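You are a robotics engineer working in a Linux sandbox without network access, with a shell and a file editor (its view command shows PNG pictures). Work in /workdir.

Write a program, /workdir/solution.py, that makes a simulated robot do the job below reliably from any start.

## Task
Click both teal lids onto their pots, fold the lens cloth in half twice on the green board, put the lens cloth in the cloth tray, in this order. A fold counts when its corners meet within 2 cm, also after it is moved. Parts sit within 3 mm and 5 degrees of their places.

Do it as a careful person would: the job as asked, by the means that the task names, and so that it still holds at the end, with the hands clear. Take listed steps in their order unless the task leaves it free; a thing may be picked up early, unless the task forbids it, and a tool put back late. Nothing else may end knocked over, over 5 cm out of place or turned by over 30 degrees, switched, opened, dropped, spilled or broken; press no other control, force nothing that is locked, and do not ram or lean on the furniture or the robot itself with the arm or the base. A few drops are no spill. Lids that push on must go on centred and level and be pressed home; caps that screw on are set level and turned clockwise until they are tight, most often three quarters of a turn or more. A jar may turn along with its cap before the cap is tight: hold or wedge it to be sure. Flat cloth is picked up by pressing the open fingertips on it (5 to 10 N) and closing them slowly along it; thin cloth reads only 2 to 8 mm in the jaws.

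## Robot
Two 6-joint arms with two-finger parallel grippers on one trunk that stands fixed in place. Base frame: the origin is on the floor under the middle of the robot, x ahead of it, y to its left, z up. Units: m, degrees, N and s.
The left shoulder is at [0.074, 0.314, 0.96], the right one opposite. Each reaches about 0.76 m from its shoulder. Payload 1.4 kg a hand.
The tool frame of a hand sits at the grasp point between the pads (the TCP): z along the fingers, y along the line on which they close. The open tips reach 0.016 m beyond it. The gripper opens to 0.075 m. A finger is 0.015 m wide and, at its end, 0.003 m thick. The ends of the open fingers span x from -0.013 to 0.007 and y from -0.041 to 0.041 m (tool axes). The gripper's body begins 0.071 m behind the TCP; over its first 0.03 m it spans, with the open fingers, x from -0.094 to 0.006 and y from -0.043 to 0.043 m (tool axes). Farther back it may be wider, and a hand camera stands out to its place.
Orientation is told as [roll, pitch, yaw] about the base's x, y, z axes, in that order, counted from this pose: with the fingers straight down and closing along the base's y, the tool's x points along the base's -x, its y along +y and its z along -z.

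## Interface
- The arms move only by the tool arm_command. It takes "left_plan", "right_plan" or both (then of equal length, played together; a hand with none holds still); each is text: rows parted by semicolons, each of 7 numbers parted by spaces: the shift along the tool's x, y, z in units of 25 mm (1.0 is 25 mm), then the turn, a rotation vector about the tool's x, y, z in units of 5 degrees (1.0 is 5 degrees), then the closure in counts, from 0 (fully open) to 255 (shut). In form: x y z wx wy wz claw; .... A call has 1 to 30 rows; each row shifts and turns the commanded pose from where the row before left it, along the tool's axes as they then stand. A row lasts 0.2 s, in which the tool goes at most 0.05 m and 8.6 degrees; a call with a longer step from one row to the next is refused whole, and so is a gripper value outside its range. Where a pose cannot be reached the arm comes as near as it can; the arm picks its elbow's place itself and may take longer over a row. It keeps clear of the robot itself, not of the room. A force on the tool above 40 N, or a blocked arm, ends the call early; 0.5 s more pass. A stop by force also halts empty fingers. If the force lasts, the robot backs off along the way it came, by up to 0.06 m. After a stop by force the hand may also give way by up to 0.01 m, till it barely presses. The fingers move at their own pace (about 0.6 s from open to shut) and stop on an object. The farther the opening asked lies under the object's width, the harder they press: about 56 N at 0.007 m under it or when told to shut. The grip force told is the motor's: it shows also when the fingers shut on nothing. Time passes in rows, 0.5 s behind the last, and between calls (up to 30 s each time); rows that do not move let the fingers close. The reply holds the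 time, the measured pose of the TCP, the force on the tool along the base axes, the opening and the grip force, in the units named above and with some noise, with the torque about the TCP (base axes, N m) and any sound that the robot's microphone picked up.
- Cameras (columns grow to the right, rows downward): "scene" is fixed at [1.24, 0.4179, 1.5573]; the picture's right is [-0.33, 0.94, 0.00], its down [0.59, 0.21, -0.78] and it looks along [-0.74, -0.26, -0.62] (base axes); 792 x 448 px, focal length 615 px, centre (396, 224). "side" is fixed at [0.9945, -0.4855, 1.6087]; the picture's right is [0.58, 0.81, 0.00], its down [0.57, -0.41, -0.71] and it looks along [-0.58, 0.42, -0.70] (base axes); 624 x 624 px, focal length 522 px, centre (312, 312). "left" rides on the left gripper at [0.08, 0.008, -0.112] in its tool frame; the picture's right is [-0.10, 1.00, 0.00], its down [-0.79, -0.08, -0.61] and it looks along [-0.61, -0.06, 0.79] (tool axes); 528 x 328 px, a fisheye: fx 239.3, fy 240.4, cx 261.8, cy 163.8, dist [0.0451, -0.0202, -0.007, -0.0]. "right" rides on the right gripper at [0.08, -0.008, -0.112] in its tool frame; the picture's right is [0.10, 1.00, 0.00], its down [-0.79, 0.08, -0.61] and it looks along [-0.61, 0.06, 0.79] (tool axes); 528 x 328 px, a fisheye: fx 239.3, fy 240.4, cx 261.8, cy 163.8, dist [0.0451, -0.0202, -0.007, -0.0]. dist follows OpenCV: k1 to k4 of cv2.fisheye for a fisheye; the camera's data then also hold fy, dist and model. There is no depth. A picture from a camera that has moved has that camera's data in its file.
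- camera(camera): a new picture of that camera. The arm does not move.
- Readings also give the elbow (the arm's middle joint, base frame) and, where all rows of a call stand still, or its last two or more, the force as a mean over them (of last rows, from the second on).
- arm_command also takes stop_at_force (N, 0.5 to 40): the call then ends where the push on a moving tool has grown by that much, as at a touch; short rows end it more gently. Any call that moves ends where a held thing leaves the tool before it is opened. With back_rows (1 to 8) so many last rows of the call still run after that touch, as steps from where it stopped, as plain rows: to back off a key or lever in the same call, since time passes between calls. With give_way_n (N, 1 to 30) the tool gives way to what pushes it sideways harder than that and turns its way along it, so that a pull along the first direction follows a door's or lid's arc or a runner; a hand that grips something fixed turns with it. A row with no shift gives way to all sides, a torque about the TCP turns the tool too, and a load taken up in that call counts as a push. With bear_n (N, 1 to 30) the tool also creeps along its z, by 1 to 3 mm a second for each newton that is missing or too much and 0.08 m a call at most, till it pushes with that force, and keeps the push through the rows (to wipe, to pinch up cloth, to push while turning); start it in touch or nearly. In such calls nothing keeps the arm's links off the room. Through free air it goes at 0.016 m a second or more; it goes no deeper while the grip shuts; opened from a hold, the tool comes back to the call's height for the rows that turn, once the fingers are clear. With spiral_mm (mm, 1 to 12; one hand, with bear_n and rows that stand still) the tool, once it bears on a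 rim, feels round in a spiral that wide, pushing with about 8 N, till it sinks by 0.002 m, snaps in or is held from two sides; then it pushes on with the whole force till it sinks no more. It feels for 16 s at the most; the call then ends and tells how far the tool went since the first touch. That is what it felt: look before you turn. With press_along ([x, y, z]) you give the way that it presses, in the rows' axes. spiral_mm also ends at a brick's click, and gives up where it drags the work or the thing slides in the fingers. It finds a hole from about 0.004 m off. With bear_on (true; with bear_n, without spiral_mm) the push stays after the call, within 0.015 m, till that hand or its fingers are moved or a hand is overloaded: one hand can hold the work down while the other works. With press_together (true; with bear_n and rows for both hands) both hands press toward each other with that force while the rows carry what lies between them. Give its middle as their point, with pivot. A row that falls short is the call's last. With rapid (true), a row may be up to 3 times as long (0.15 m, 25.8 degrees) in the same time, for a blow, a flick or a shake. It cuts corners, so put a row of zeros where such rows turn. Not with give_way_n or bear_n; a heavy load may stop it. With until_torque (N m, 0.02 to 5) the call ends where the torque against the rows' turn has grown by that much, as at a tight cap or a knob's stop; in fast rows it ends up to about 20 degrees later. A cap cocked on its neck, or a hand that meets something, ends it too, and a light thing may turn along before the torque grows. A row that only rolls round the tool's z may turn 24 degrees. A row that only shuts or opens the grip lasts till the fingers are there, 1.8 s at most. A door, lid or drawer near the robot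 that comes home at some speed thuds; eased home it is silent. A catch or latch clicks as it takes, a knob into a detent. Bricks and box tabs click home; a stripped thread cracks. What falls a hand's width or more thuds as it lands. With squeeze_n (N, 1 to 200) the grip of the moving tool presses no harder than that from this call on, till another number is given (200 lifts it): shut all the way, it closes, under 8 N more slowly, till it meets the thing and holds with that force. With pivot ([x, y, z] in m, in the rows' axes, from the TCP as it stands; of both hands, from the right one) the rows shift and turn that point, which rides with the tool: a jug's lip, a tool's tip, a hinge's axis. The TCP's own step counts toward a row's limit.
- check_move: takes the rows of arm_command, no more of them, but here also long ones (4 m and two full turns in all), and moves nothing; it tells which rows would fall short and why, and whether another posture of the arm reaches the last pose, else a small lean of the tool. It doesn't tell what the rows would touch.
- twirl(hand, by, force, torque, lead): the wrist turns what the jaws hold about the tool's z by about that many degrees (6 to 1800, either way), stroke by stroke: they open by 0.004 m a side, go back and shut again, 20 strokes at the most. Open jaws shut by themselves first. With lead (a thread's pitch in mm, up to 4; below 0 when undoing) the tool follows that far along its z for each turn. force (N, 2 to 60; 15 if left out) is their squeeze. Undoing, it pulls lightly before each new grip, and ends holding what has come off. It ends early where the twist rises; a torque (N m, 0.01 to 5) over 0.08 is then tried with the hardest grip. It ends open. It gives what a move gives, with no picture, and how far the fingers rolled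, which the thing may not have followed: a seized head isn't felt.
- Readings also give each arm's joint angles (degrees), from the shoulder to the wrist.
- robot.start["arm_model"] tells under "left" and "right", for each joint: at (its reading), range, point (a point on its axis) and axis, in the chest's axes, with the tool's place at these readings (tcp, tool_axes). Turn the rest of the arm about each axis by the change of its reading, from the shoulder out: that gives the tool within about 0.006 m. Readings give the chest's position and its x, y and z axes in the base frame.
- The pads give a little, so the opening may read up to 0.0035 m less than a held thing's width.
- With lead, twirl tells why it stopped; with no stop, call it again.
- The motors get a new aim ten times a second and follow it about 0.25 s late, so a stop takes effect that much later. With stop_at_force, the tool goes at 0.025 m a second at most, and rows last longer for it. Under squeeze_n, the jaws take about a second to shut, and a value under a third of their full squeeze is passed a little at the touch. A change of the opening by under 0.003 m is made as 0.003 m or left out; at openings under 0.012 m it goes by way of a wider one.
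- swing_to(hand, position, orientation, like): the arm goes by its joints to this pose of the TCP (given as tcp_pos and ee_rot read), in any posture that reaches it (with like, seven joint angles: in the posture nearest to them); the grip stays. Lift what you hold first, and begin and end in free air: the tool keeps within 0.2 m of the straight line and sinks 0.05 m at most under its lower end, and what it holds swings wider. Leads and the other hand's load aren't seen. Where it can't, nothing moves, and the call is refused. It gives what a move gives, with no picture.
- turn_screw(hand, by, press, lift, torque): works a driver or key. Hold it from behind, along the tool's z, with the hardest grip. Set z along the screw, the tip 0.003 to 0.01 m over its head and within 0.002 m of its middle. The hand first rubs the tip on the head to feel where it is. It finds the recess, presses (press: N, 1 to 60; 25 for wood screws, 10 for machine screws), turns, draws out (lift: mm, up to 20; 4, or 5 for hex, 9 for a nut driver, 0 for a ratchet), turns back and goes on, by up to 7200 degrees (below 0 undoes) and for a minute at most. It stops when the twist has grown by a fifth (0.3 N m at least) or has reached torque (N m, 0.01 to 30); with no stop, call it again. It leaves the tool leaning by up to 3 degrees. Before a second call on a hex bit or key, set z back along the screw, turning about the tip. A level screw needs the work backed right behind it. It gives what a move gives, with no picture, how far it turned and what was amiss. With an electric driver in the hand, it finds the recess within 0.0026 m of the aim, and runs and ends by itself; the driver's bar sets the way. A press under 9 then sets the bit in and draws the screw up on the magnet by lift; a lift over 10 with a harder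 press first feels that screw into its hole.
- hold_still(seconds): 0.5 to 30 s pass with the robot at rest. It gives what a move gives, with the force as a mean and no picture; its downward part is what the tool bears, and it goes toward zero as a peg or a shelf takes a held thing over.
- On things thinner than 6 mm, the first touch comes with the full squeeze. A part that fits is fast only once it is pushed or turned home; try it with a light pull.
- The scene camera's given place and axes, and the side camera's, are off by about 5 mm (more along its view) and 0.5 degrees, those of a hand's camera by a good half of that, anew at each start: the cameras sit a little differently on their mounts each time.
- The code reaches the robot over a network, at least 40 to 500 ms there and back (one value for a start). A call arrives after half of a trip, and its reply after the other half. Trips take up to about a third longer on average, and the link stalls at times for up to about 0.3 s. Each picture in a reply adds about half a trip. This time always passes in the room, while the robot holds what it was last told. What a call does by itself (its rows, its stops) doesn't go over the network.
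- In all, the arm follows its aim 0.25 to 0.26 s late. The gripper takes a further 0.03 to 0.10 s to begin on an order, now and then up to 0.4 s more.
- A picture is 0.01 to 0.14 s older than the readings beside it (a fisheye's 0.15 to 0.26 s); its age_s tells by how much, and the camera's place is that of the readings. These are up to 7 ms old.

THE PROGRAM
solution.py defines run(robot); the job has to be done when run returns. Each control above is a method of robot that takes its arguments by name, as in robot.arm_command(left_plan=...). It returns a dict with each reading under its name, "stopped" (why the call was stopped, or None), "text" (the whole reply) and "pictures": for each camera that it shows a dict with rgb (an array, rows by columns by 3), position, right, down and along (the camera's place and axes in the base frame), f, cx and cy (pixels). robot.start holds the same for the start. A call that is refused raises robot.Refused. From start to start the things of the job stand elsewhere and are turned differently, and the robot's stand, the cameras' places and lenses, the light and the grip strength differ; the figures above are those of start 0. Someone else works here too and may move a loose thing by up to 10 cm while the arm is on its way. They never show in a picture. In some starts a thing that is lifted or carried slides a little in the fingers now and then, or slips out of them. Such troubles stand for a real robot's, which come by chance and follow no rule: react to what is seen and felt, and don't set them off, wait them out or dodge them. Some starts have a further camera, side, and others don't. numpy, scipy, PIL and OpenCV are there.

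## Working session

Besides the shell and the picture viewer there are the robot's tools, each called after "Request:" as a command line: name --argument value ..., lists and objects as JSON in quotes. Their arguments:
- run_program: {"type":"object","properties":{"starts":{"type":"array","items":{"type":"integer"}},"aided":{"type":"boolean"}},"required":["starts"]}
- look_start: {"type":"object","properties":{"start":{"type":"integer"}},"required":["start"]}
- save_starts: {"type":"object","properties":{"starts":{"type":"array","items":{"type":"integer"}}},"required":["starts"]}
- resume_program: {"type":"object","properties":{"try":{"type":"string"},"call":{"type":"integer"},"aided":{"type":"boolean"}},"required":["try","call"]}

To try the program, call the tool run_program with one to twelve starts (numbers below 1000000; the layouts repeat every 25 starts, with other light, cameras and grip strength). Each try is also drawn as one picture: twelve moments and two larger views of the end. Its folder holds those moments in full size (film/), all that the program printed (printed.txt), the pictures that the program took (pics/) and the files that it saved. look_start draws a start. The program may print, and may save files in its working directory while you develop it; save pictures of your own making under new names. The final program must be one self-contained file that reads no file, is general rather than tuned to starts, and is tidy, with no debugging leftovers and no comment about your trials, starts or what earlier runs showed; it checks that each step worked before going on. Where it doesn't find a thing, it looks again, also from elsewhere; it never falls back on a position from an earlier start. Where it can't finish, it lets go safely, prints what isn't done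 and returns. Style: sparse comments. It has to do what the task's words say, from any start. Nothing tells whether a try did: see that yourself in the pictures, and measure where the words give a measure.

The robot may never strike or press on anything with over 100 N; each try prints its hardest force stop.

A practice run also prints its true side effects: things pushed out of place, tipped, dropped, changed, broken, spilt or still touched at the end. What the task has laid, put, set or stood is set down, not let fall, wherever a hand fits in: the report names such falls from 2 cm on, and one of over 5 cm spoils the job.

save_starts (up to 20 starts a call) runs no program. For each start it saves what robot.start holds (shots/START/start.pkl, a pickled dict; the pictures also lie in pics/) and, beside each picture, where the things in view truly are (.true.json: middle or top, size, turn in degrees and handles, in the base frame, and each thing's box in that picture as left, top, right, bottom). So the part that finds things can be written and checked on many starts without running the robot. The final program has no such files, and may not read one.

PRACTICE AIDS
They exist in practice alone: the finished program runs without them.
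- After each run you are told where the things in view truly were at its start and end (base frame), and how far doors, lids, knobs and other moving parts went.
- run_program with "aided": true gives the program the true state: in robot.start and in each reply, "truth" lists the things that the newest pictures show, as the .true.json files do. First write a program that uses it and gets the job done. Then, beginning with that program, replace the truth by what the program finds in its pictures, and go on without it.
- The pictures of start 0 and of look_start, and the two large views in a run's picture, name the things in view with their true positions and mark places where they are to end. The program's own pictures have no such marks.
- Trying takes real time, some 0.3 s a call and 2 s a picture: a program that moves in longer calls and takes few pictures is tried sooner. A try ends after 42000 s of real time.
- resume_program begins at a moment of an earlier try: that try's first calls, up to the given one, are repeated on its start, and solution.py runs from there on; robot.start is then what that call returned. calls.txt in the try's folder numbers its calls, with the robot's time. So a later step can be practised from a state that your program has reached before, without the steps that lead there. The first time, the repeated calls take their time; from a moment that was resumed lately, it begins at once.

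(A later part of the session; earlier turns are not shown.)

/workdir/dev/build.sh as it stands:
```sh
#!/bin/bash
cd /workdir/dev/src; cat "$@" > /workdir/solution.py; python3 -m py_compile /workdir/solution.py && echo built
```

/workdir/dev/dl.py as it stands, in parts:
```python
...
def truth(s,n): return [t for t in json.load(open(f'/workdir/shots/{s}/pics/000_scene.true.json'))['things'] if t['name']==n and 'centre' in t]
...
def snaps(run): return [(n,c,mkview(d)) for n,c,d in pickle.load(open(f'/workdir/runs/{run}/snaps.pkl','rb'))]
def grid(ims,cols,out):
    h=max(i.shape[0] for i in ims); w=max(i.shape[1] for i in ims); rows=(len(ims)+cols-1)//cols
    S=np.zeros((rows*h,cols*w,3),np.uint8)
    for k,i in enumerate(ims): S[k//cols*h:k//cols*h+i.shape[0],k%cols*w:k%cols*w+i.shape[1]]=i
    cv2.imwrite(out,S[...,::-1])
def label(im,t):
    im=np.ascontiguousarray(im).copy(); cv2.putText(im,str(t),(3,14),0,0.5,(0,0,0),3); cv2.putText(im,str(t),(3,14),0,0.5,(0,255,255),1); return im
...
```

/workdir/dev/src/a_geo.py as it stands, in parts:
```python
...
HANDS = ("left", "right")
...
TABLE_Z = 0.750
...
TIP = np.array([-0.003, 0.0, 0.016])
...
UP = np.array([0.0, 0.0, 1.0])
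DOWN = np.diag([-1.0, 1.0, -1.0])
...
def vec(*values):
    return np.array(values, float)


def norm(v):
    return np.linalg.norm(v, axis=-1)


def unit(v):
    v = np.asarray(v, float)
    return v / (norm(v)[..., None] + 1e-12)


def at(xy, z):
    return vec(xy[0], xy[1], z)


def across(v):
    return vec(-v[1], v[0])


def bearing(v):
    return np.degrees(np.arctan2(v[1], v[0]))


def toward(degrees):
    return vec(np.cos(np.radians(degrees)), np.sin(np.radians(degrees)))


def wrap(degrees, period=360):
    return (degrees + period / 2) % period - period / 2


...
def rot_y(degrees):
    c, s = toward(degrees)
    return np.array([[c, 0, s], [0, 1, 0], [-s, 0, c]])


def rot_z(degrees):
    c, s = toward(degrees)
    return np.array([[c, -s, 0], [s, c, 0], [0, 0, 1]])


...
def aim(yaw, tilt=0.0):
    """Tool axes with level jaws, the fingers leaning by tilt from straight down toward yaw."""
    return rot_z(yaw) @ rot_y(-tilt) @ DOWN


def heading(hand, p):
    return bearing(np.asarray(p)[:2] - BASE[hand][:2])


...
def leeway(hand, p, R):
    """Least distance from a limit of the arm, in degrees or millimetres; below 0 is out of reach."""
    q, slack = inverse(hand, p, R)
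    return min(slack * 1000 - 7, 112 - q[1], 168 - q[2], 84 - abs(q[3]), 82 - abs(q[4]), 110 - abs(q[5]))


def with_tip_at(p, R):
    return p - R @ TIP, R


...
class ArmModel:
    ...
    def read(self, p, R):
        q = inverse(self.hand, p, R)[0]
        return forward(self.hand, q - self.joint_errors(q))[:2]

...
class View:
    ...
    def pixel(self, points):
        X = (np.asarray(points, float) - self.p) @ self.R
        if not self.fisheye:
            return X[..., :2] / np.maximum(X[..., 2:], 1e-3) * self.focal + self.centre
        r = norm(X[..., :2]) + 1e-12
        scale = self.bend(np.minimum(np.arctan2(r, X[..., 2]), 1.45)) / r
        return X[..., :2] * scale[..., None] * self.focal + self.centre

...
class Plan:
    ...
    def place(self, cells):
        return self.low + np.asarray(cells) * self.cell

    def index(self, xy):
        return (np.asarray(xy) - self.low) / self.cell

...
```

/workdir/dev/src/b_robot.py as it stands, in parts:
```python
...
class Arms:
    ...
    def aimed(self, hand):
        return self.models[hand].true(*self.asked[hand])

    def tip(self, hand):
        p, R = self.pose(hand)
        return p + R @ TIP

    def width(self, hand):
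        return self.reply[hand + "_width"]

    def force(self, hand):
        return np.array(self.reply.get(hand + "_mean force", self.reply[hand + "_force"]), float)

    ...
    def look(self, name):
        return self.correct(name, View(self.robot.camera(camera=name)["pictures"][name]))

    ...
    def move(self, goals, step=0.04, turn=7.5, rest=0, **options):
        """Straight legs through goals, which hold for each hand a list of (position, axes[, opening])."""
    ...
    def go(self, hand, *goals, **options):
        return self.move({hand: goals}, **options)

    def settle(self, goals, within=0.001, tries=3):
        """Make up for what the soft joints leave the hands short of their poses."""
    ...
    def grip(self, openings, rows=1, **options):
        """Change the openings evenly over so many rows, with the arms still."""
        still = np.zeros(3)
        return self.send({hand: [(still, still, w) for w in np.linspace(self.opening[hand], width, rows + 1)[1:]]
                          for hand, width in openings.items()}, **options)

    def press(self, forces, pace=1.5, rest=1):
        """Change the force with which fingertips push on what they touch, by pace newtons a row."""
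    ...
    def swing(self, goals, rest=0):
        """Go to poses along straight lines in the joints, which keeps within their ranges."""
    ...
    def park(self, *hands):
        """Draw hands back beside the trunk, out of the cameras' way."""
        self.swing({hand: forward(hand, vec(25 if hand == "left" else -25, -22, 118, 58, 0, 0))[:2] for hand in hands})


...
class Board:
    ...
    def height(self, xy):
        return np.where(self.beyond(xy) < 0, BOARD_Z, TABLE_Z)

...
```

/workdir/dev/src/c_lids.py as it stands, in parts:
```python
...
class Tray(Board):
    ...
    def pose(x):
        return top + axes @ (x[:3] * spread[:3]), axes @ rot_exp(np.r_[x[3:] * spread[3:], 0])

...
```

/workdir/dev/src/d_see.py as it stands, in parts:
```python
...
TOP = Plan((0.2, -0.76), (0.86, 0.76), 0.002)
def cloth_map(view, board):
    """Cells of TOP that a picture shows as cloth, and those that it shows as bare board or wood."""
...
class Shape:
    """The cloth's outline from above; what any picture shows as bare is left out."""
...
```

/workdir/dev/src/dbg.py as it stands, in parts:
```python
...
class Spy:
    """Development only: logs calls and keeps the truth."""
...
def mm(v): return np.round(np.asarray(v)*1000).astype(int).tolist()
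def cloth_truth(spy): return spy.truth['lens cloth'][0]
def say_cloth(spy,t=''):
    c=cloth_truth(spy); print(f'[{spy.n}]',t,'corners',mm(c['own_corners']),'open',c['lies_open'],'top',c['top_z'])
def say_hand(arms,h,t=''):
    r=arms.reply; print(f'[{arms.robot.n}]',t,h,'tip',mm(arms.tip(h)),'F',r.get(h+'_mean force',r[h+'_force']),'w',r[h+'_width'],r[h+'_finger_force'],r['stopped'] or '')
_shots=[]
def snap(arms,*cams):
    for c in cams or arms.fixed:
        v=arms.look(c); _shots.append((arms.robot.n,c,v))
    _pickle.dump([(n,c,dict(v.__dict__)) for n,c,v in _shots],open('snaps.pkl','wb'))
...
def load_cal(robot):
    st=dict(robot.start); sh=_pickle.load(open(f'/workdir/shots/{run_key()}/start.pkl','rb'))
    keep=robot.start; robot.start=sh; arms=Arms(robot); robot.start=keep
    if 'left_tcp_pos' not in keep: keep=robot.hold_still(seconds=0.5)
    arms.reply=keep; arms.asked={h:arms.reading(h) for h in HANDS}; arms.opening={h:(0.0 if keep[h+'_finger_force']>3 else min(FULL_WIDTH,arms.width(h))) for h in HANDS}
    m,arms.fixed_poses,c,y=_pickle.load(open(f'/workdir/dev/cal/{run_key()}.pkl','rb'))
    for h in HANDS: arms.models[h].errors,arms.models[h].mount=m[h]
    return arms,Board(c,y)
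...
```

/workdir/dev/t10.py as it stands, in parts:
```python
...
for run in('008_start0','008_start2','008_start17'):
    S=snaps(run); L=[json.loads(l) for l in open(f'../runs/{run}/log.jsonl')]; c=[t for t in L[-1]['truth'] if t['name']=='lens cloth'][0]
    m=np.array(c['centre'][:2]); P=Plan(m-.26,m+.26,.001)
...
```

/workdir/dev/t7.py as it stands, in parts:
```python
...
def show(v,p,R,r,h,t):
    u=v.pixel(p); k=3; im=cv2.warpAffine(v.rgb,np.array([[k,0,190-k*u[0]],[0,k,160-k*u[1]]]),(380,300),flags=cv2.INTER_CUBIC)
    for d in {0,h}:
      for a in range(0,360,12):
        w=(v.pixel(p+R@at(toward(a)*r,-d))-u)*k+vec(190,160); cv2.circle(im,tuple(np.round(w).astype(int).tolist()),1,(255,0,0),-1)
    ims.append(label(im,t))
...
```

View /workdir/dev/s1.png

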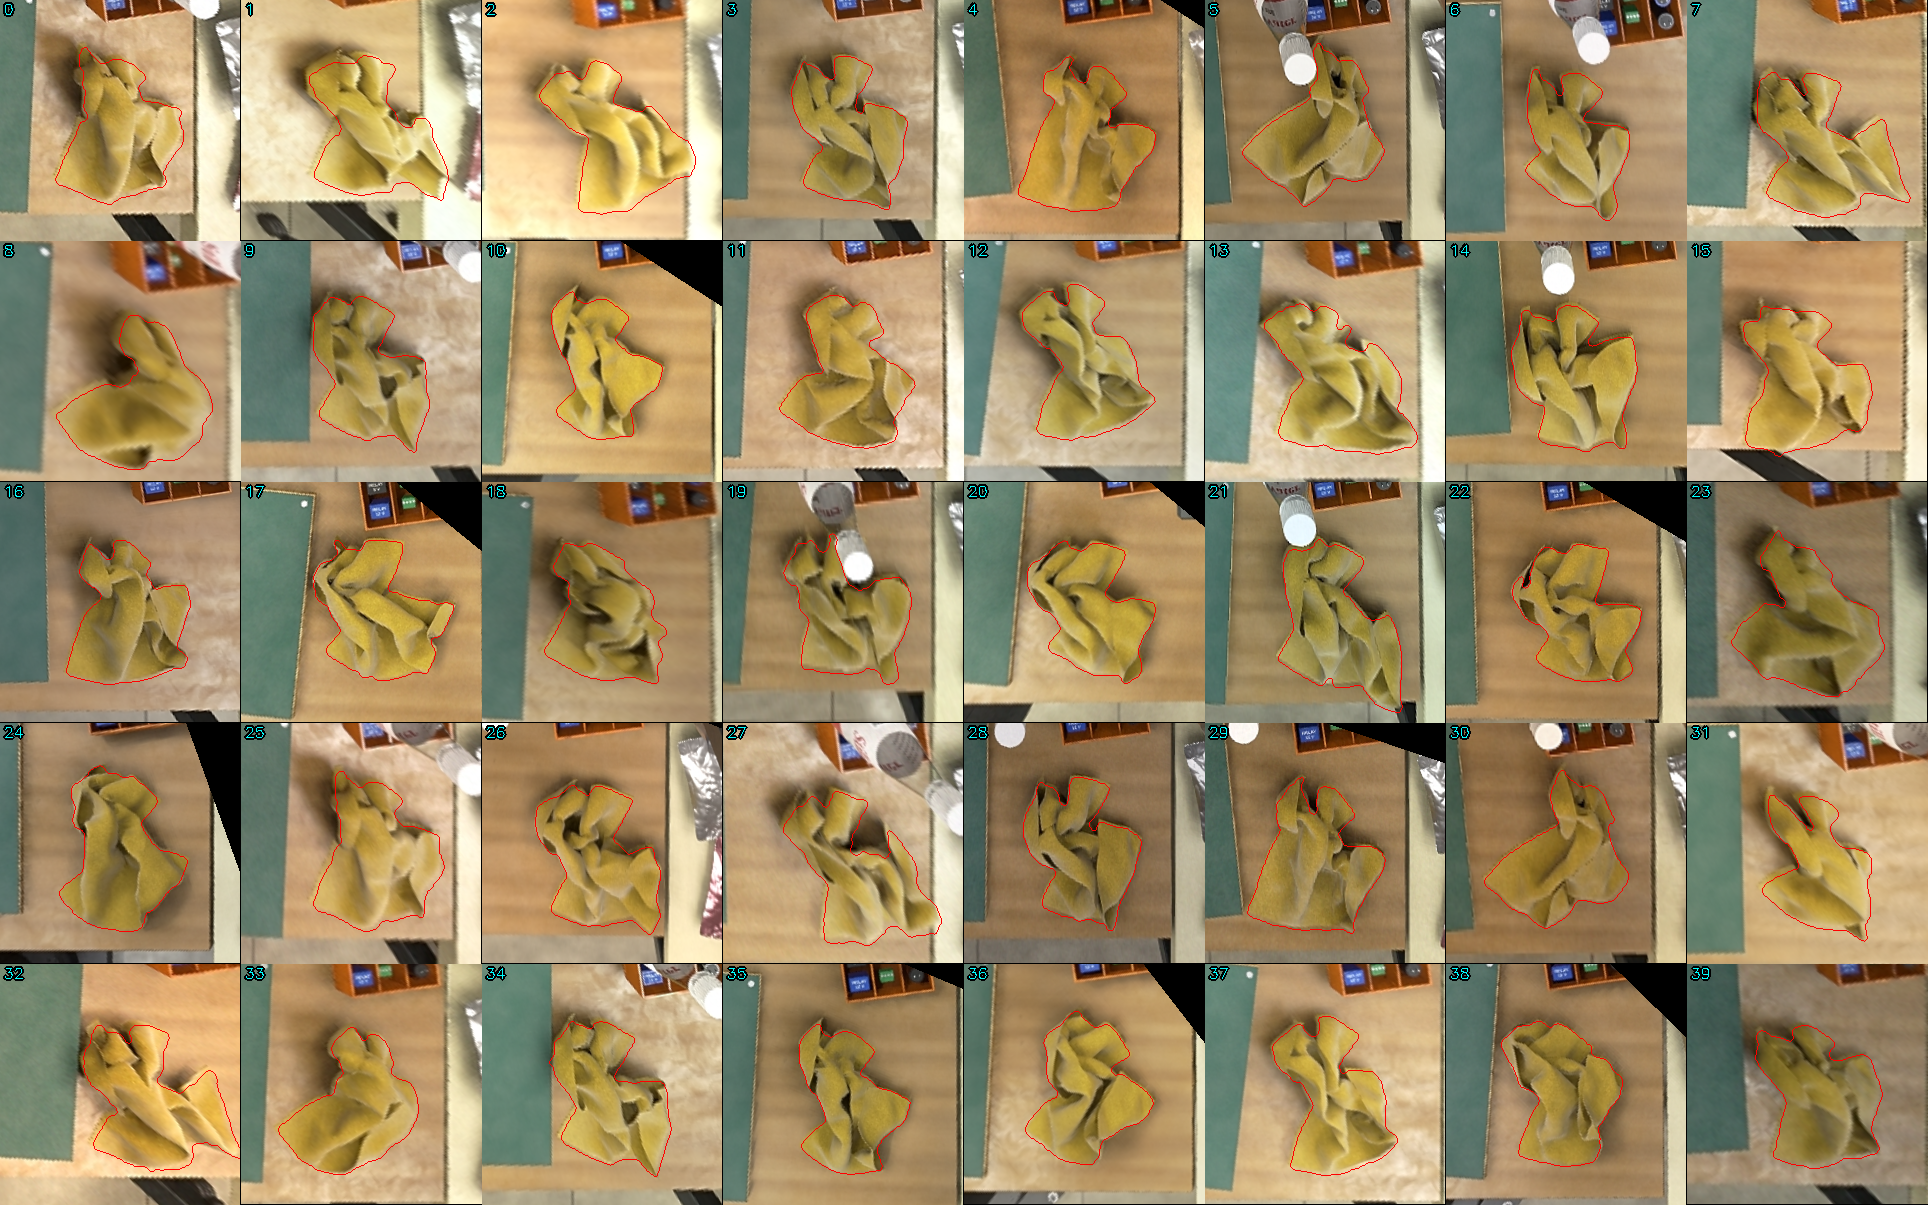

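```bash
cd /workdir/dev; cat > src/x_util.py <<'E'
def leaning(hand,p,yaw,tilt):
    h=heading(hand,p); return rot_z(h)@rot_y(-tilt)@rot_z(yaw-h)@DOWN
def held(hand,p,yaw,least=0,need=4):
    p=np.asarray(p,float)
    opts=[with_tip_at(p,leaning(hand,p,yaw,t)) for t in np.arange(least,100,2.5)]
    lw=[leeway(hand,*o) for o in opts]
    for o,l in zip(opts,lw):
        if l>=need: return o
    print('unreach',hand,mm(p),yaw,round(max(lw))); return opts[int(np.argmax(lw))]
def level_aim(hand,p,yaw,least=0):
    for dy in (0,10,20,30,40,50,60,70,80,90):
        y=yaw+np.clip(wrap(heading(hand,p)-yaw),-dy,dy)
        for t in np.arange(least,36,2.5):
            if min(leeway(hand,*with_tip_at(p+vec(0,0,dz),aim(y,t))) for dz in(0,.03))>1: return aim(y,t)
def yaw_of(R): return bearing(R[:,1])-90
def touching(p,R):
    return p-R@(TIP+vec(min(.01,-R[2,0]*.07),0,0)),R
def pinch(arms,targets,width=.035,force=7,rows=6,least=0,lift=.02,swing=True):
    Rs={h:level_aim(h,at(xy,z),yaw,least) for h,(xy,z,yaw) in targets.items()}
    P={h:at(xy,z) for h,(xy,z,yaw) in targets.items()}
    if swing: arms.swing({h:(*held(h,P[h]+.09*UP,yaw_of(Rs[h]),least),width) for h in P})
    arms.move({h:[(*touching(P[h]+.02*UP,Rs[h]),width)] for h in P},step=.03,rest=1); arms.settle({h:touching(P[h]+.016*UP,Rs[h]) for h in P},.002,1)
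    arms.move({h:[touching(P[h]+.003*UP,Rs[h])] for h in P},step=.008)
    arms.press({h:-force*UP for h in P}); a={h:(arms.pose(h)[0]-touching(P[h],Rs[h])[0],arms.force(h)) for h in P}
    arms.grip({h:0.0 for h in P},rows,squeeze_n=200); b={h:(arms.pose(h)[0]-touching(P[h],Rs[h])[0],arms.force(h),arms.width(h)) for h in P}
    arms.press({h:0 for h in P},pace=4,rest=0)
    arms.move({h:[touching(P[h]+lift*UP,Rs[h])] for h in P},step=.01,rest=1)
    for h in P: print(f'[{arms.robot.n}] t{arms.robot.t} pinch',h,'yaw',round(yaw_of(Rs[h])),'tilt',round(np.degrees(np.arccos(-Rs[h][2,2]))),'press',mm(a[h][0]),np.round(a[h][1]),'shut',mm(b[h][0]),np.round(b[h][1]),'w',b[h][2],arms.width(h))
    return {h:yaw_of(Rs[h]) for h in P}
def carry(arms,h,pts,yaws,step=.03,**k):
    return arms.go(h,*[held(h,p,y) for p,y in zip(pts,np.zeros(len(pts))+yaws)],step=step,**k)
def both(arms,mids,half,yaws,direction=90,step=.03,**k):
    g={h:[held(h,np.array(m,float)+at(toward(direction),0)*half*s,yaws[h]) for m in mids] for h,s in(('left',1),('right',-1))}
    return arms.move(g,step=step,**k)
def let_go(arms,hands,width=.035,park=True):
    arms.grip({h:width for h in hands},3)
    arms.move({h:[held(h,arms.tip(h)+vec(0,0,.09),yaw_of(arms.aimed(h)[1]))] for h in hands},step=.03)
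    if park: arms.park(*hands)
def corners(arms):
    arms.look('scene'); return np.array(cloth_truth(arms.robot)['own_corners'])
def shape(arms,board): 
    snap(arms); return Shape([cloth_map(v,board) for _,_,v in _shots[-len(arms.fixed):]])
E
cat > src/e_c.py <<'E'
def run(robot):
    spy=Spy(robot); arms,board=load_cal(spy); h='right'
    S=shape(arms,board); c=np.array(cloth_truth(spy)['own_corners']); i=norm(S.rim-c[3,:2]).argmin(); n=len(S.rim)
    j=min((i+35)%n,(i-35)%n,key=lambda j:S.rim[j,1]); t=unit(S.rim[(j+5)%n]-S.rim[j-5]); inward=across(t)
    if not S.mask[tuple(np.round(TOP.index(S.rim[j]+inward*.01)).astype(int)[::-1])]: inward=-inward; print('rim is clockwise')
    E=S.rim[j]+inward*.014; print('E',mm(E),'corner',mm(c[3]))
    Y=pinch(arms,{h:(E,TABLE_Z,bearing(inward))},least=10); y=Y[h]
    b=board.place((-.09,-.22)); a=board.place((-.06,.2))
    carry(arms,h,[at(E,.86),at(E+(a-E)*.1,1.02),at(E+(a-E)*.4,1.17),at(a,1.17)],[y,y,y+20,y+45],rest=5); snap(arms); say_cloth(spy); say_hand(arms,h)
    carry(arms,h,[at(a+(b-a)*t,z) for t,z in((0,1.13),(.15,1.09),(.4,1.04),(.6,.96),(.8,.88),(1,.81))],y+45,rest=1); snap(arms); say_cloth(spy); say_hand(arms,h)
E
./build.sh a_geo.py b_robot.py c_lids.py d_see.py dbg.py x_util.py e_c.py
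```

```text
built
```

Request:
resume_program --try "005_start0" --call 29 --aided true

```text
start 0: the program ran to its end; ended at 69 s after 17 calls; force stops 0; side effects: optics cloth is still touched; picture: runs/016_start0/film.png
truly, at the start (base frame, m): lens pad holder middle [0.554, 0.279, 0.774], turned -89.0 degrees; teal lid middle [0.434, 0.369, 0.756], turned -79.0 degrees; teal lid middle [0.454, 0.281, 0.756], turned -73.0 degrees; lens cloth middle [0.469, -0.308, 0.77], its own corners [[0.567, -0.278, 0.751], [0.519, -0.367, 0.751], [0.489, -0.356, 0.781], [0.36, -0.224, 0.751]], 30% lying open; green board top [0.494, -0.007, 0.762], turned -92.0 degrees; cloth tray top [0.45, 0.581, 0.754], turned -89.0 degrees; green board middle [0.494, -0.007, 0.756], turned -92.0 degrees; cloth tray middle [0.45, 0.581, 0.76], turned -89.0 degrees
truly, at the end (base frame, m): lens pad holder middle [0.554, 0.279, 0.774], turned -89.0 degrees; teal lid middle [0.434, 0.369, 0.756], turned -79.0 degrees; teal lid middle [0.454, 0.281, 0.756], turned -73.0 degrees; lens cloth middle [0.447, -0.064, 0.782], its own corners [[0.482, 0.029, 0.767], [0.462, 0.104, 0.78], [0.406, -0.059, 0.763], [0.375, -0.209, 0.751]], 33% lying open; green board top [0.494, -0.007, 0.762], turned -92.0 degrees; cloth tray top [0.45, 0.581, 0.754], turned -89.0 degrees; green board middle [0.494, -0.007, 0.756], turned -92.0 degrees; relay middle [0.649, -0.296, 0.765], turned -82.0 degrees; terminal block middle [0.657, -0.338, 0.76], turned -82.0 degrees; relay middle [0.685, -0.291, 0.765], turned -82.0 degrees; open parts tray middle [0.675, -0.335, 0.767], turned -82.0 degrees; capacitor middle [0.664, -0.379, 0.77], turned -82.0 degrees; terminal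 block middle [0.689, -0.333, 0.76], turned -82.0 degrees; capacitor middle [0.697, -0.374, 0.77], turned -82.0 degrees; antistatic bag middle [0.38, -0.56, 0.761], turned -100.0 degrees; cloth tray middle [0.45, 0.581, 0.76], turned -89.0 degrees
E [336, -292] corner [360, -224, 751]
[10] t55.0 pinch right yaw -29 tilt 10 press [1, 0, 3] [-0.  0.  9.] shut [1, 1, 4] [ 0. -0.  9.] w 0.0059 0.0013
[14]  corners [[439, 188, 893], [482, 127, 823], [448, 275, 962], [441, 234, 1106]] open 0.14 top 1.17
[14]  right tip [437, 191, 1169] F [-0.93, -1.12, -0.84] w 0.0013 52.7 
[17]  corners [[482, 29, 767], [462, 104, 780], [406, -59, 763], [375, -209, 751]] open 0.33 top 0.82
[17]  right tip [391, -220, 809] F [1.3, 0.3, -0.4] w 0.0013 53.2
```

Request:
resume_program --try "005_start17" --call 29 --aided true

```text
start 17: the program ran to its end; ended at 82 s after 17 calls; force stops 0; side effects: optics cloth is still touched; picture: runs/017_start17/film.png
truly, at the start (base frame, m): lens pad holder middle [0.617, 0.142, 0.774], turned 6.0 degrees; teal lid middle [0.499, 0.18, 0.756], turned -89.0 degrees; teal lid middle [0.469, 0.089, 0.756], turned -84.0 degrees; lens cloth middle [0.556, -0.477, 0.769], its own corners [[0.655, -0.427, 0.755], [0.643, -0.528, 0.751], [0.567, -0.592, 0.78], [0.479, -0.406, 0.751]], 30% lying open; green board top [0.567, -0.198, 0.762], turned -96.0 degrees; cloth tray top [0.539, 0.358, 0.754], turned -86.0 degrees; cloth tray middle [0.539, 0.358, 0.76], turned -86.0 degrees; green board middle [0.567, -0.198, 0.756], turned -96.0 degrees
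truly, at the end (base frame, m): lens pad holder middle [0.617, 0.142, 0.774], turned 6.0 degrees; teal lid middle [0.499, 0.18, 0.756], turned -89.0 degrees; teal lid middle [0.469, 0.089, 0.756], turned -84.0 degrees; lens cloth middle [0.511, -0.278, 0.784], its own corners [[0.512, -0.207, 0.776], [0.594, -0.115, 0.763], [0.459, -0.23, 0.763], [0.441, -0.364, 0.777]], 34% lying open; green board top [0.567, -0.198, 0.762], turned -96.0 degrees; cloth tray top [0.539, 0.358, 0.754], turned -86.0 degrees; green board middle [0.567, -0.198, 0.756], turned -96.0 degrees; relay middle [0.699, -0.496, 0.765], turned -82.0 degrees; terminal block middle [0.707, -0.538, 0.76], turned -82.0 degrees; relay middle [0.735, -0.491, 0.765], turned -82.0 degrees; open parts tray middle [0.725, -0.535, 0.767], turned -82.0 degrees; capacitor middle [0.714, -0.579, 0.77], turned -82.0 degrees; terminal block middle [0.739, -0.533, 0.76], turned -82.0 degrees; capacitor middle [0.747, -0.575, 0.77], turned -82.0 degrees; antistatic bag middle [0.43, -0.76, 0.761], turned -100.0 degrees; antistatic bag middle [0.6, -0.735, 0.77], turned -78.0 degrees
E [457, -476] corner [479, -406, 751]
[10] t67.1 pinch right yaw -24 tilt 10 press [1, -1, 6] [-1.  0.  8.] shut [1, -2, 5] [-0. -0.  9.] w 0.002 0.002
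[14]  corners [[535, 24, 960], [597, 15, 871], [549, 6, 952], [528, 30, 1124]] open 0.13 top 1.194
[14]  right tip [532, 1, 1169] F [-0.79, -0.79, -1.06] w 0.002 20.4 
[17]  corners [[512, -207, 776], [594, -115, 763], [459, -230, 763], [441, -364, 777]] open 0.34 top 0.83
[17]  right tip [464, -407, 813] F [-1.7, 2.1, -0.6] w 0.002 21.0
```

```bash
cd /workdir/dev; cat > show.py <<'E'
exec(open('dl.py').read())
# show.py run[,run] [cols] [size] [cams]: fixed cameras cropped about the board, hand cameras whole
cols=int(sys.argv[2]) if len(sys.argv)>2 else 4; S=int(sys.argv[3]) if len(sys.argv)>3 else 460
sel=sys.argv[4].split(',') if len(sys.argv)>4 else None
ims=[]
for run in sys.argv[1].split(','):
  for run in sorted(os.path.basename(g) for g in glob.glob(f'/workdir/runs/{run}*')):
    st=int(run.split('start')[1].split('_')[0])%25; c=np.array(truth(st,'green board')[0]['centre'])+vec(-.04,-.03,.1)
    for n,cam,v in snaps(run):
        if sel and cam not in sel: continue
        if cam in HANDS: im=cv2.resize(v.rgb[:,40:-40],None,fx=S/448,fy=S/448,interpolation=cv2.INTER_CUBIC)
        else:
            u=v.pixel(c); k=S/(0.64*v.focal[0]/norm(c-v.p)); im=cv2.warpAffine(v.rgb,np.array([[k,0,S/2-k*u[0]],[0,k,S*.4-k*u[1]]]),(S,int(S*.85)),flags=cv2.INTER_CUBIC)
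        ims.append(label(im,f'{run} {n} {cam}'))
grid(ims,cols,'s1.png')
E
python3 show.py 016,017 4 420 2>&1 | tail -3
```

```text
(no output)
```

View /workdir/dev/s1.png

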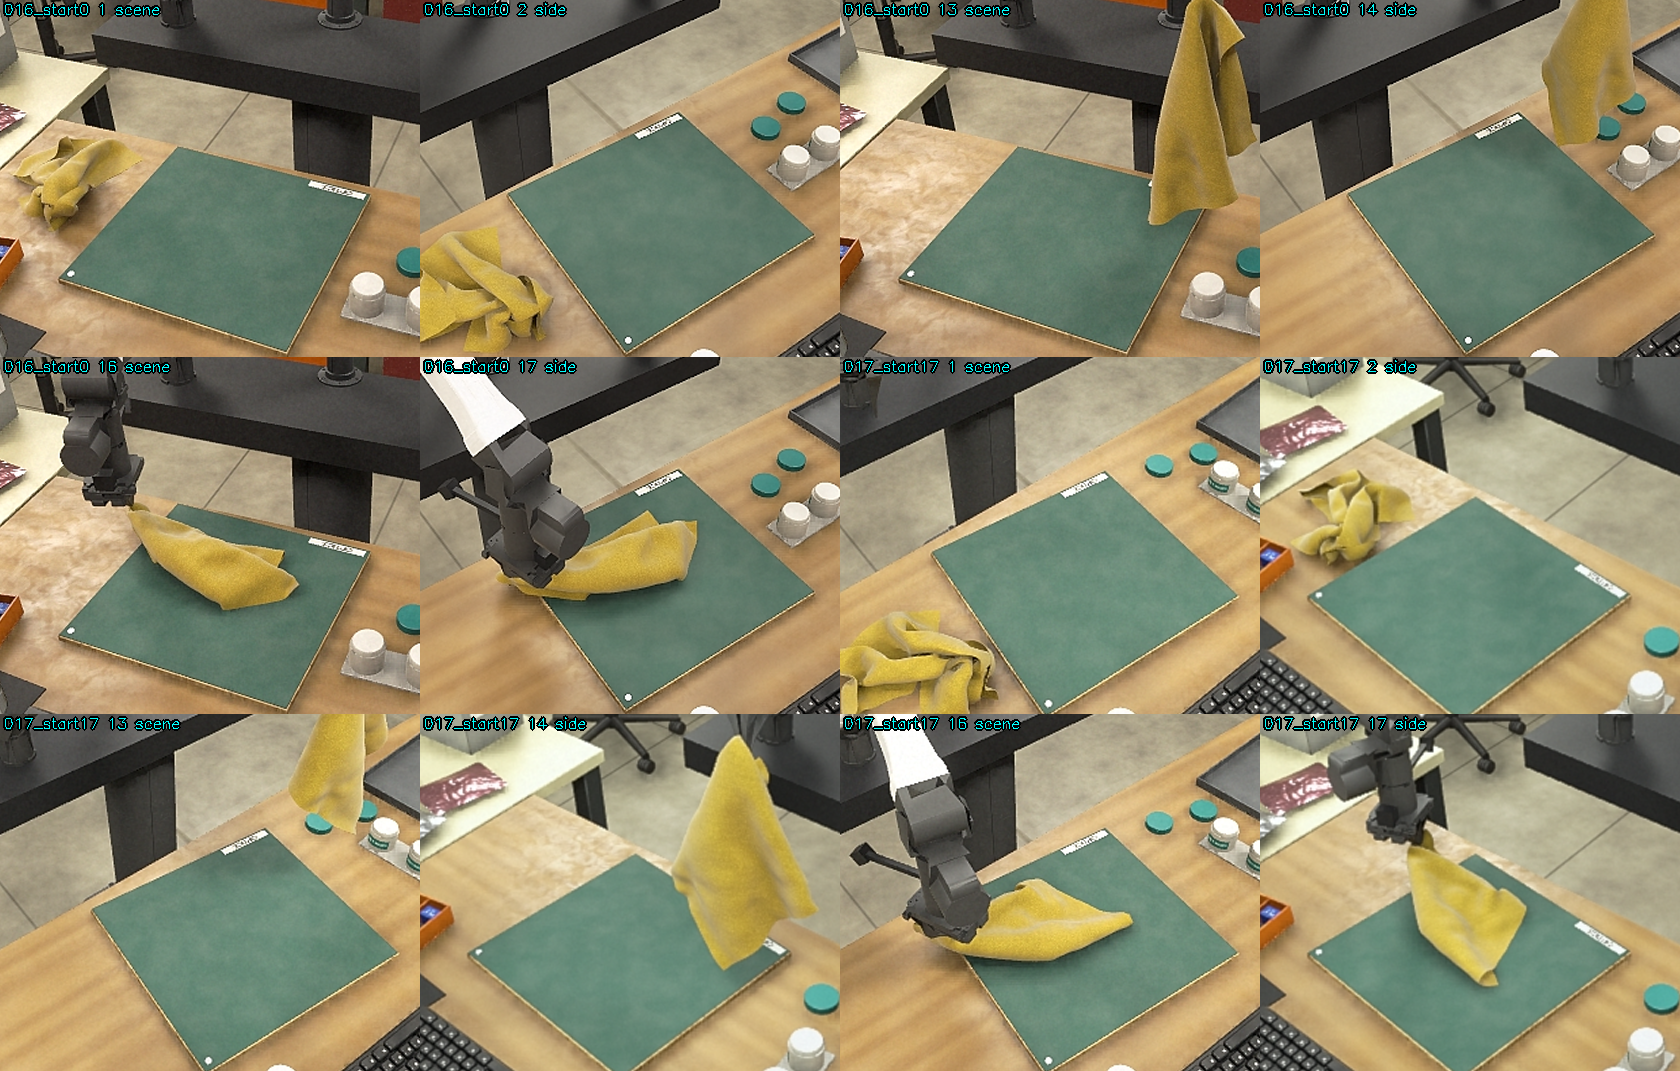

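```bash
cd /workdir/dev; cat >> src/x_util.py <<'E'
def tip_near(S,xy,r=.04,depth=.024):
    d=norm(S.rim-xy[:2]); n=len(S.rim); k=12
    sharp=norm(np.roll(S.rim,k,0)+np.roll(S.rim,-k,0)-2*S.rim); i=np.argmax(sharp*(d<r)) if d.min()<r else d.argmin()
    near=S.mask&(norm(TOP.xy-S.rim[i])<.04); u=unit(TOP.xy[near].mean(0)-S.rim[i])
    print('  tip',mm(S.rim[i]),'truth',mm(xy),'in',round(bearing(u))); return S.rim[i]+u*depth,u
E
cat > src/e_d.py <<'E'
def run(robot):
    spy=Spy(robot); arms,board=load_cal(spy)
    S=shape(arms,board); c=np.array(cloth_truth(spy)['own_corners']); E=arms.tip('right'); kA=norm(c-E).argmax()
    A,u=tip_near(S,c[kA]); Y=pinch(arms,{'left':(A,board.height(A),bearing(u)+20)})
    Y['right']=yaw_of(arms.aimed('right')[1]); A=arms.tip('left'); half=norm(A-E)/2+.005; print('half',half,Y)
    y=board.centre[1]; x=board.centre[0]-.15
    both(arms,[at((A+E)/2,.87),vec(x+.1,y,1.0),vec(x+.27,y,1.05)],half,Y,rest=5); snap(arms); say_cloth(spy); say_hand(arms,'left'); say_hand(arms,'right')
    both(arms,[vec(x+.27,y,1.0),vec(x+.22,y,.95),vec(x+.14,y,.91),vec(x+.07,y,.85),vec(x,y,.79)],half,Y,rest=2)
    let_go(arms,['right']); S=shape(arms,board); say_cloth(spy); c=np.array(cloth_truth(spy)['own_corners'])
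    kD=max((kA+1)%4,(kA+3)%4,key=lambda k:c[k,0]); D,u=tip_near(S,c[kD])
    Y.update(pinch(arms,{'right':(D,board.height(D),wrap(bearing(u),180))})); A,D=arms.tip('left'),arms.tip('right'); d=bearing(A-D); half=norm(A-D)/2+.004; print('half',half,d,Y)
    Y={h:Y[h]+90-d for h in Y}; Y['right']=wrap(Y['right']); print(Y)
    m=(A+D)/2
    arms.move({h:[held(h,at(p,z)+at(toward(d+(90-d)*t),0)*half*s,Y[h]-(90-d)*(1-t)) for p,z,t in((m,.85,0),(m,.95,.3),((x+.05,y),1.08,1))] for h,s in(('left',1),('right',-1))},step=.03,rest=5)
    snap(arms); say_cloth(spy); say_hand(arms,'left'); say_hand(arms,'right')
E
./build.sh a_geo.py b_robot.py c_lids.py d_see.py dbg.py x_util.py e_d.py
```

```text
built
```

Request:
resume_program --try "016_start0" --call 44 --aided true

```text
start 0: the program ran to its end; ended at 122 s after 30 calls; force stops 0; side effects: optics cloth is still touched; picture: runs/018_start0/film.png
truly, at the start (base frame, m): lens pad holder middle [0.554, 0.279, 0.774], turned -89.0 degrees; teal lid middle [0.434, 0.369, 0.756], turned -79.0 degrees; teal lid middle [0.454, 0.281, 0.756], turned -73.0 degrees; lens cloth middle [0.469, -0.308, 0.77], its own corners [[0.567, -0.278, 0.751], [0.519, -0.367, 0.751], [0.489, -0.356, 0.781], [0.36, -0.224, 0.751]], 30% lying open; green board top [0.494, -0.007, 0.762], turned -92.0 degrees; cloth tray top [0.45, 0.581, 0.754], turned -89.0 degrees; green board middle [0.494, -0.007, 0.756], turned -92.0 degrees; cloth tray middle [0.45, 0.581, 0.76], turned -89.0 degrees
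truly, at the end (base frame, m): lens pad holder middle [0.554, 0.279, 0.774], turned -89.0 degrees; teal lid middle [0.434, 0.369, 0.756], turned -79.0 degrees; teal lid middle [0.454, 0.281, 0.756], turned -73.0 degrees; lens cloth middle [0.376, -0.009, 0.962], its own corners [[0.41, -0.138, 1.077], [0.411, 0.125, 1.065], [0.371, -0.051, 0.858], [0.339, -0.13, 0.807]], 13% lying open; green board top [0.494, -0.007, 0.762], turned -92.0 degrees; cloth tray top [0.45, 0.581, 0.754], turned -89.0 degrees; green board middle [0.494, -0.007, 0.756], turned -92.0 degrees; bottle cap middle [0.798, -0.212, 0.971], turned -125.0 degrees; relay middle [0.649, -0.296, 0.765], turned -82.0 degrees
  tip [439, 96] truth [462, 104, 780] in -67
[10] t83.1 pinch left yaw -47 tilt 0 press [0, 0, 3] [-1. -0.  8.] shut [5, 4, 3] [0. 1. 8.] w 0.002 0.0018
half 0.157836920088005 {'left': np.float64(-47.47217436109173), 'right': np.float64(16.44974930652259)}
[13]  corners [[646, 13, 835], [617, 163, 1034], [644, -39, 870], [597, -150, 982]] open 0.19 top 1.074
[13]  left tip [607, 150, 1051] F [-2.26, 0.57, -1.31] w 0.0018 56.1 
[13]  right tip [604, -165, 1053] F [-2.19, -0.5, -1.3] w 0.0013 52.7 
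[19]  corners [[568, 18, 763], [342, 173, 776], [545, -45, 763], [365, -183, 766]] open 0.45 top 0.805
  tip [562, 18] truth [568, 18, 763] in -169
[27] t116.3 pinch right yaw 11 tilt 23 press [-3, -1, 4] [ 1. -0.  8.] shut [-4, 0, 4] [1. 0. 8.] w 0.0016 0.0016
half 0.12454591560333148 147.1879321681386 {'left': np.float64(-47.47217436109173), 'right': np.float64(10.720385699663467)}
{'left': np.float64(-104.66010652923032), 'right': np.float64(-46.46754646847512)}
[30]  corners [[410, -138, 1077], [411, 125, 1065], [368, -51, 858], [332, -128, 808]] open 0.14 top 1.088
[30]  left tip [388, 118, 1077] F [-0.12, 0.02, -0.5] w 0.0018 56.0 
[30]  right tip [390, -131, 1078] F [0.74, 1.22, 0.74] w 0.0016 55.7
```

```bash
cd /workdir/dev; python3 show.py 018 4 460 2>&1 | tail -3
```

```text
(no output)
```

View /workdir/dev/s1.png

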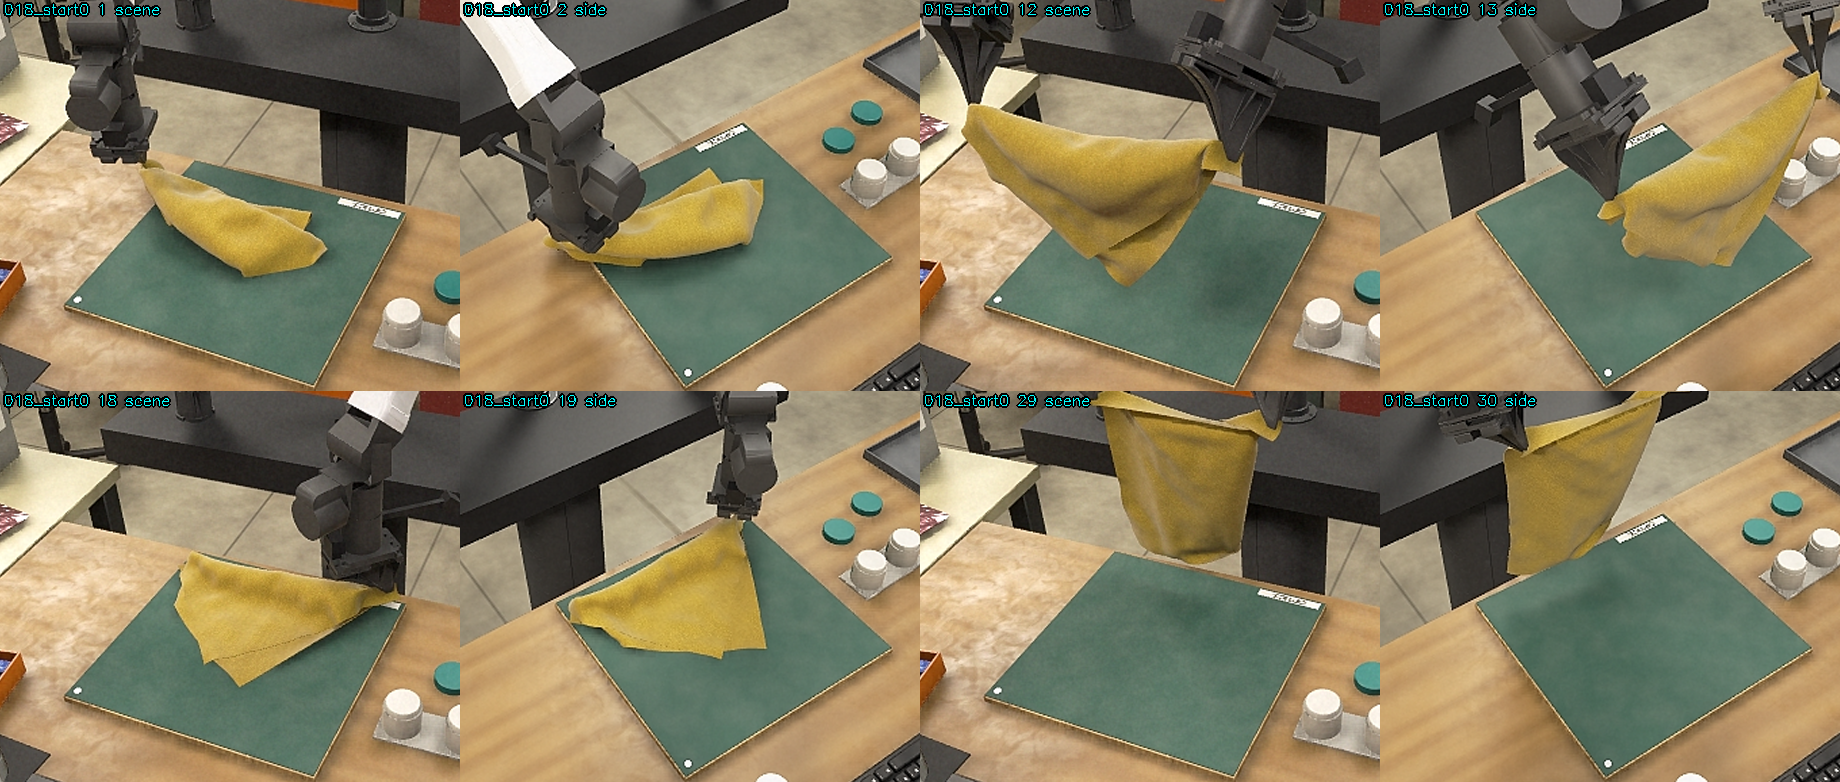

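```bash
cd /workdir/dev; cat > t13.py <<'E'
exec(open('dl.py').read())
run=sys.argv[1]; idx=[int(i) for i in sys.argv[2].split(',')]; c=np.array(eval(sys.argv[3])); W=float(sys.argv[4]); S=int(sys.argv[5]) if len(sys.argv)>5 else 600
L={d['n']:d for d in map(json.loads,open(f'../runs/{run}/log.jsonl'))}; ims=[]
for n,cam,v in snaps(run):
    if n not in idx: continue
    u=v.pixel(c); k=S/(W*v.focal[0]/norm(c-v.p)); im=cv2.warpAffine(v.rgb,np.array([[k,0,S/2-k*u[0]],[0,k,S/2-k*u[1]]]),(S,S),flags=cv2.INTER_CUBIC)
    for t in L[n]['truth']:
        if t['name']=='lens cloth':
            for j,p in enumerate(t['own_corners']): w=tuple(np.round((v.pixel(p)-u)*k+S/2).astype(int).tolist()); cv2.circle(im,w,4,(255,0,0),1); cv2.putText(im,str(j),w,0,.5,(255,0,0),1)
    ims.append(label(im,f'{n} {cam}'))
grid(ims,min(len(ims),3),'s1.png')
E
python3 t13.py 018_start0 29,30 "(.38,0,.95)" .45
```

```text
(no output)
```

View /workdir/dev/s1.png

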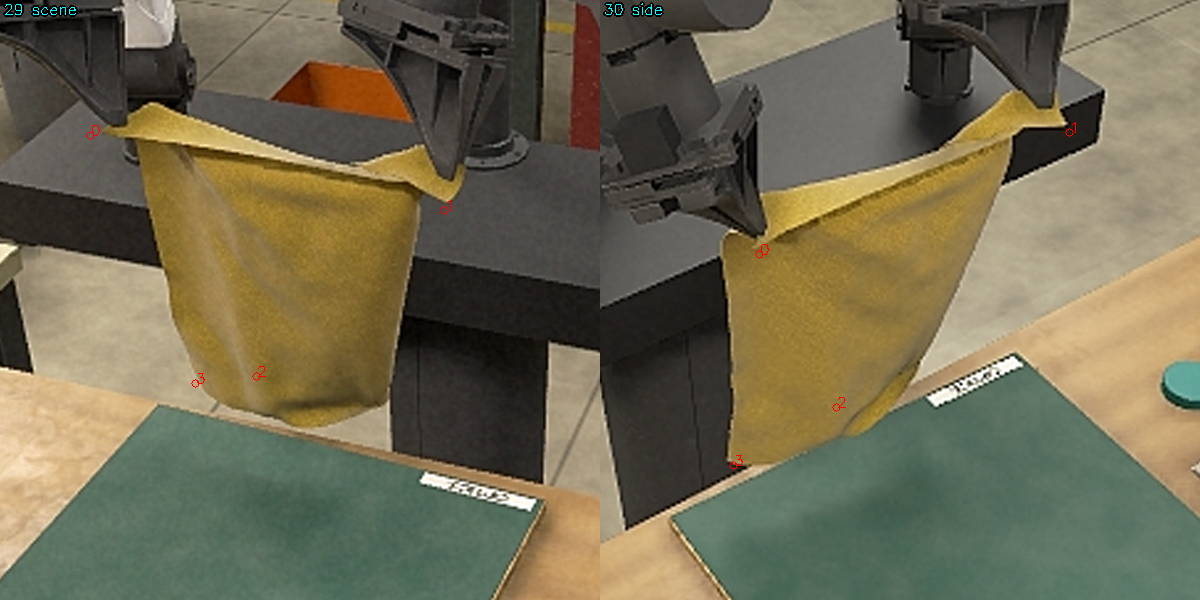

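```bash
cd /workdir/dev; cat > src/e_d2.py <<'E'
def run(robot):
    spy=Spy(robot); arms,board=load_cal(spy)
    for i in range(2): spy.hold_still(seconds=1.5); arms.look('scene'); say_cloth(spy)
    P={h:arms.aimed(h) for h in HANDS}
    arms.move({h:[(p+vec(0,0,.05),R)] for h,(p,R) in P.items()},rest=3); arms.look('scene'); say_cloth(spy,'raised')
    arms.move({h:[(p+vec(d,0,.05),R) for d in(.045,0,-.045,0,.045,0)] for h,(p,R) in P.items()},step=.048,rest=4); snap(arms); say_cloth(spy,'shaken')
    arms.move({h:[(p+vec(0,s*.012,.05),R)] for (h,(p,R)),s in zip(P.items(),(1,-1))},rest=4); snap(arms); say_cloth(spy,'pulled'); say_hand(arms,'left'); say_hand(arms,'right')
E
./build.sh a_geo.py b_robot.py c_lids.py d_see.py dbg.py x_util.py e_d2.py
```

```text
built
```

Request:
resume_program --try "018_start0" --call 72 --aided true

```text
start 0: the program ran to its end; ended at 131 s after 12 calls; force stops 0; side effects: optics cloth is still touched; picture: runs/019_start0/film.png
truly, at the start (base frame, m): lens pad holder middle [0.554, 0.279, 0.774], turned -89.0 degrees; teal lid middle [0.434, 0.369, 0.756], turned -79.0 degrees; teal lid middle [0.454, 0.281, 0.756], turned -73.0 degrees; lens cloth middle [0.469, -0.308, 0.77], its own corners [[0.567, -0.278, 0.751], [0.519, -0.367, 0.751], [0.489, -0.356, 0.781], [0.36, -0.224, 0.751]], 30% lying open; green board top [0.494, -0.007, 0.762], turned -92.0 degrees; cloth tray top [0.45, 0.581, 0.754], turned -89.0 degrees; green board middle [0.494, -0.007, 0.756], turned -92.0 degrees; cloth tray middle [0.45, 0.581, 0.76], turned -89.0 degrees
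truly, at the end (base frame, m): lens pad holder middle [0.554, 0.279, 0.774], turned -89.0 degrees; teal lid middle [0.434, 0.369, 0.756], turned -79.0 degrees; teal lid middle [0.454, 0.281, 0.756], turned -73.0 degrees; lens cloth middle [0.376, -0.012, 1.011], its own corners [[0.413, -0.143, 1.123], [0.415, 0.125, 1.112], [0.373, -0.055, 0.913], [0.339, -0.133, 0.855]], 14% lying open; green board top [0.494, -0.007, 0.762], turned -92.0 degrees; cloth tray top [0.45, 0.581, 0.754], turned -89.0 degrees; green board middle [0.494, -0.007, 0.756], turned -92.0 degrees; bottle cap middle [0.798, -0.212, 0.971], turned -125.0 degrees
[2]  corners [[410, -138, 1077], [411, 124, 1066], [368, -51, 858], [336, -130, 808]] open 0.14 top 1.088
[4]  corners [[410, -138, 1076], [411, 124, 1066], [369, -51, 858], [338, -130, 808]] open 0.14 top 1.088
[6] raised corners [[408, -139, 1123], [412, 124, 1113], [367, -48, 903], [334, -127, 854]] open 0.14 top 1.136
[9] shaken corners [[421, -137, 1124], [422, 122, 1113], [369, -43, 899], [350, -131, 855]] open 0.15 top 1.135
[12] pulled corners [[413, -143, 1123], [415, 125, 1112], [371, -55, 913], [337, -133, 855]] open 0.14 top 1.135
[12]  left tip [392, 122, 1122] F [1.3, -2.69, 1.42] w 0.0018 55.7 
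[12]  right tip [392, -136, 1124] F [0.91, 2.22, 1.07] w 0.0016 55.6
```

```bash
cd /workdir/dev; cat > src/e_d2.py <<'E'
def run(robot):
    spy=Spy(robot); arms,board=load_cal(spy); snap(arms,'left','right')
    Y={h:yaw_of(arms.aimed(h)[1]) for h in HANDS}; y=board.centre[1]; x=board.centre[0]-.15; half=.128
    both(arms,[vec(x+.05,y,1.05),vec(x+.08,y,1.0),vec(x+.16,y,.93),vec(x+.22,y,.86)],half,Y,rest=3); snap(arms,'scene','side','left','right'); say_cloth(spy)
E
./build.sh a_geo.py b_robot.py c_lids.py d_see.py dbg.py x_util.py e_d2.py
```

```text
built
```

Request:
resume_program --try "018_start0" --call 72 --aided true

```text
start 0: the program ran to its end; ended at 126 s after 7 calls; force stops 0; side effects: optics cloth is still touched; picture: runs/020_start0/film.png
truly, at the start (base frame, m): lens pad holder middle [0.554, 0.279, 0.774], turned -89.0 degrees; teal lid middle [0.434, 0.369, 0.756], turned -79.0 degrees; teal lid middle [0.454, 0.281, 0.756], turned -73.0 degrees; lens cloth middle [0.469, -0.308, 0.77], its own corners [[0.567, -0.278, 0.751], [0.519, -0.367, 0.751], [0.489, -0.356, 0.781], [0.36, -0.224, 0.751]], 30% lying open; green board top [0.494, -0.007, 0.762], turned -92.0 degrees; cloth tray top [0.45, 0.581, 0.754], turned -89.0 degrees; green board middle [0.494, -0.007, 0.756], turned -92.0 degrees; cloth tray middle [0.45, 0.581, 0.76], turned -89.0 degrees
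truly, at the end (base frame, m): lens pad holder middle [0.554, 0.279, 0.774], turned -89.0 degrees; teal lid middle [0.434, 0.369, 0.756], turned -79.0 degrees; teal lid middle [0.454, 0.281, 0.756], turned -73.0 degrees; lens cloth middle [0.484, -0.006, 0.798], its own corners [[0.575, -0.142, 0.863], [0.583, 0.123, 0.857], [0.4, -0.04, 0.765], [0.349, -0.132, 0.766]], 48% lying open; green board top [0.494, -0.007, 0.762], turned -92.0 degrees; cloth tray top [0.45, 0.581, 0.754], turned -89.0 degrees; green board middle [0.494, -0.007, 0.756], turned -92.0 degrees; relay middle [0.649, -0.296, 0.765], turned -82.0 degrees; relay middle [0.685, -0.291, 0.765], turned -82.0 degrees; water bottle middle [0.798, -0.212, 0.864], turned -125.0 degrees; terminal block middle [0.657, -0.338, 0.76], turned -82.0 degrees; open parts tray middle [0.675, -0.335, 0.767], turned -82.0 degrees; terminal block middle [0.689, -0.333, 0.76], turned -82.0 degrees; bottle cap middle [0.798, -0.212, 0.971], turned -125.0 degrees; capacitor middle [0.664, -0.379, 0.77], turned -82.0 degrees; capacitor middle [0.697, -0.374, 0.77], turned -82.0 degrees
[7]  corners [[575, -142, 863], [583, 123, 857], [400, -40, 765], [349, -132, 766]] open 0.48 top 0.88
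```

```bash
cd /workdir/dev; python3 show.py 020 3 560 2>&1 | tail -3
```

```text
(no output)
```

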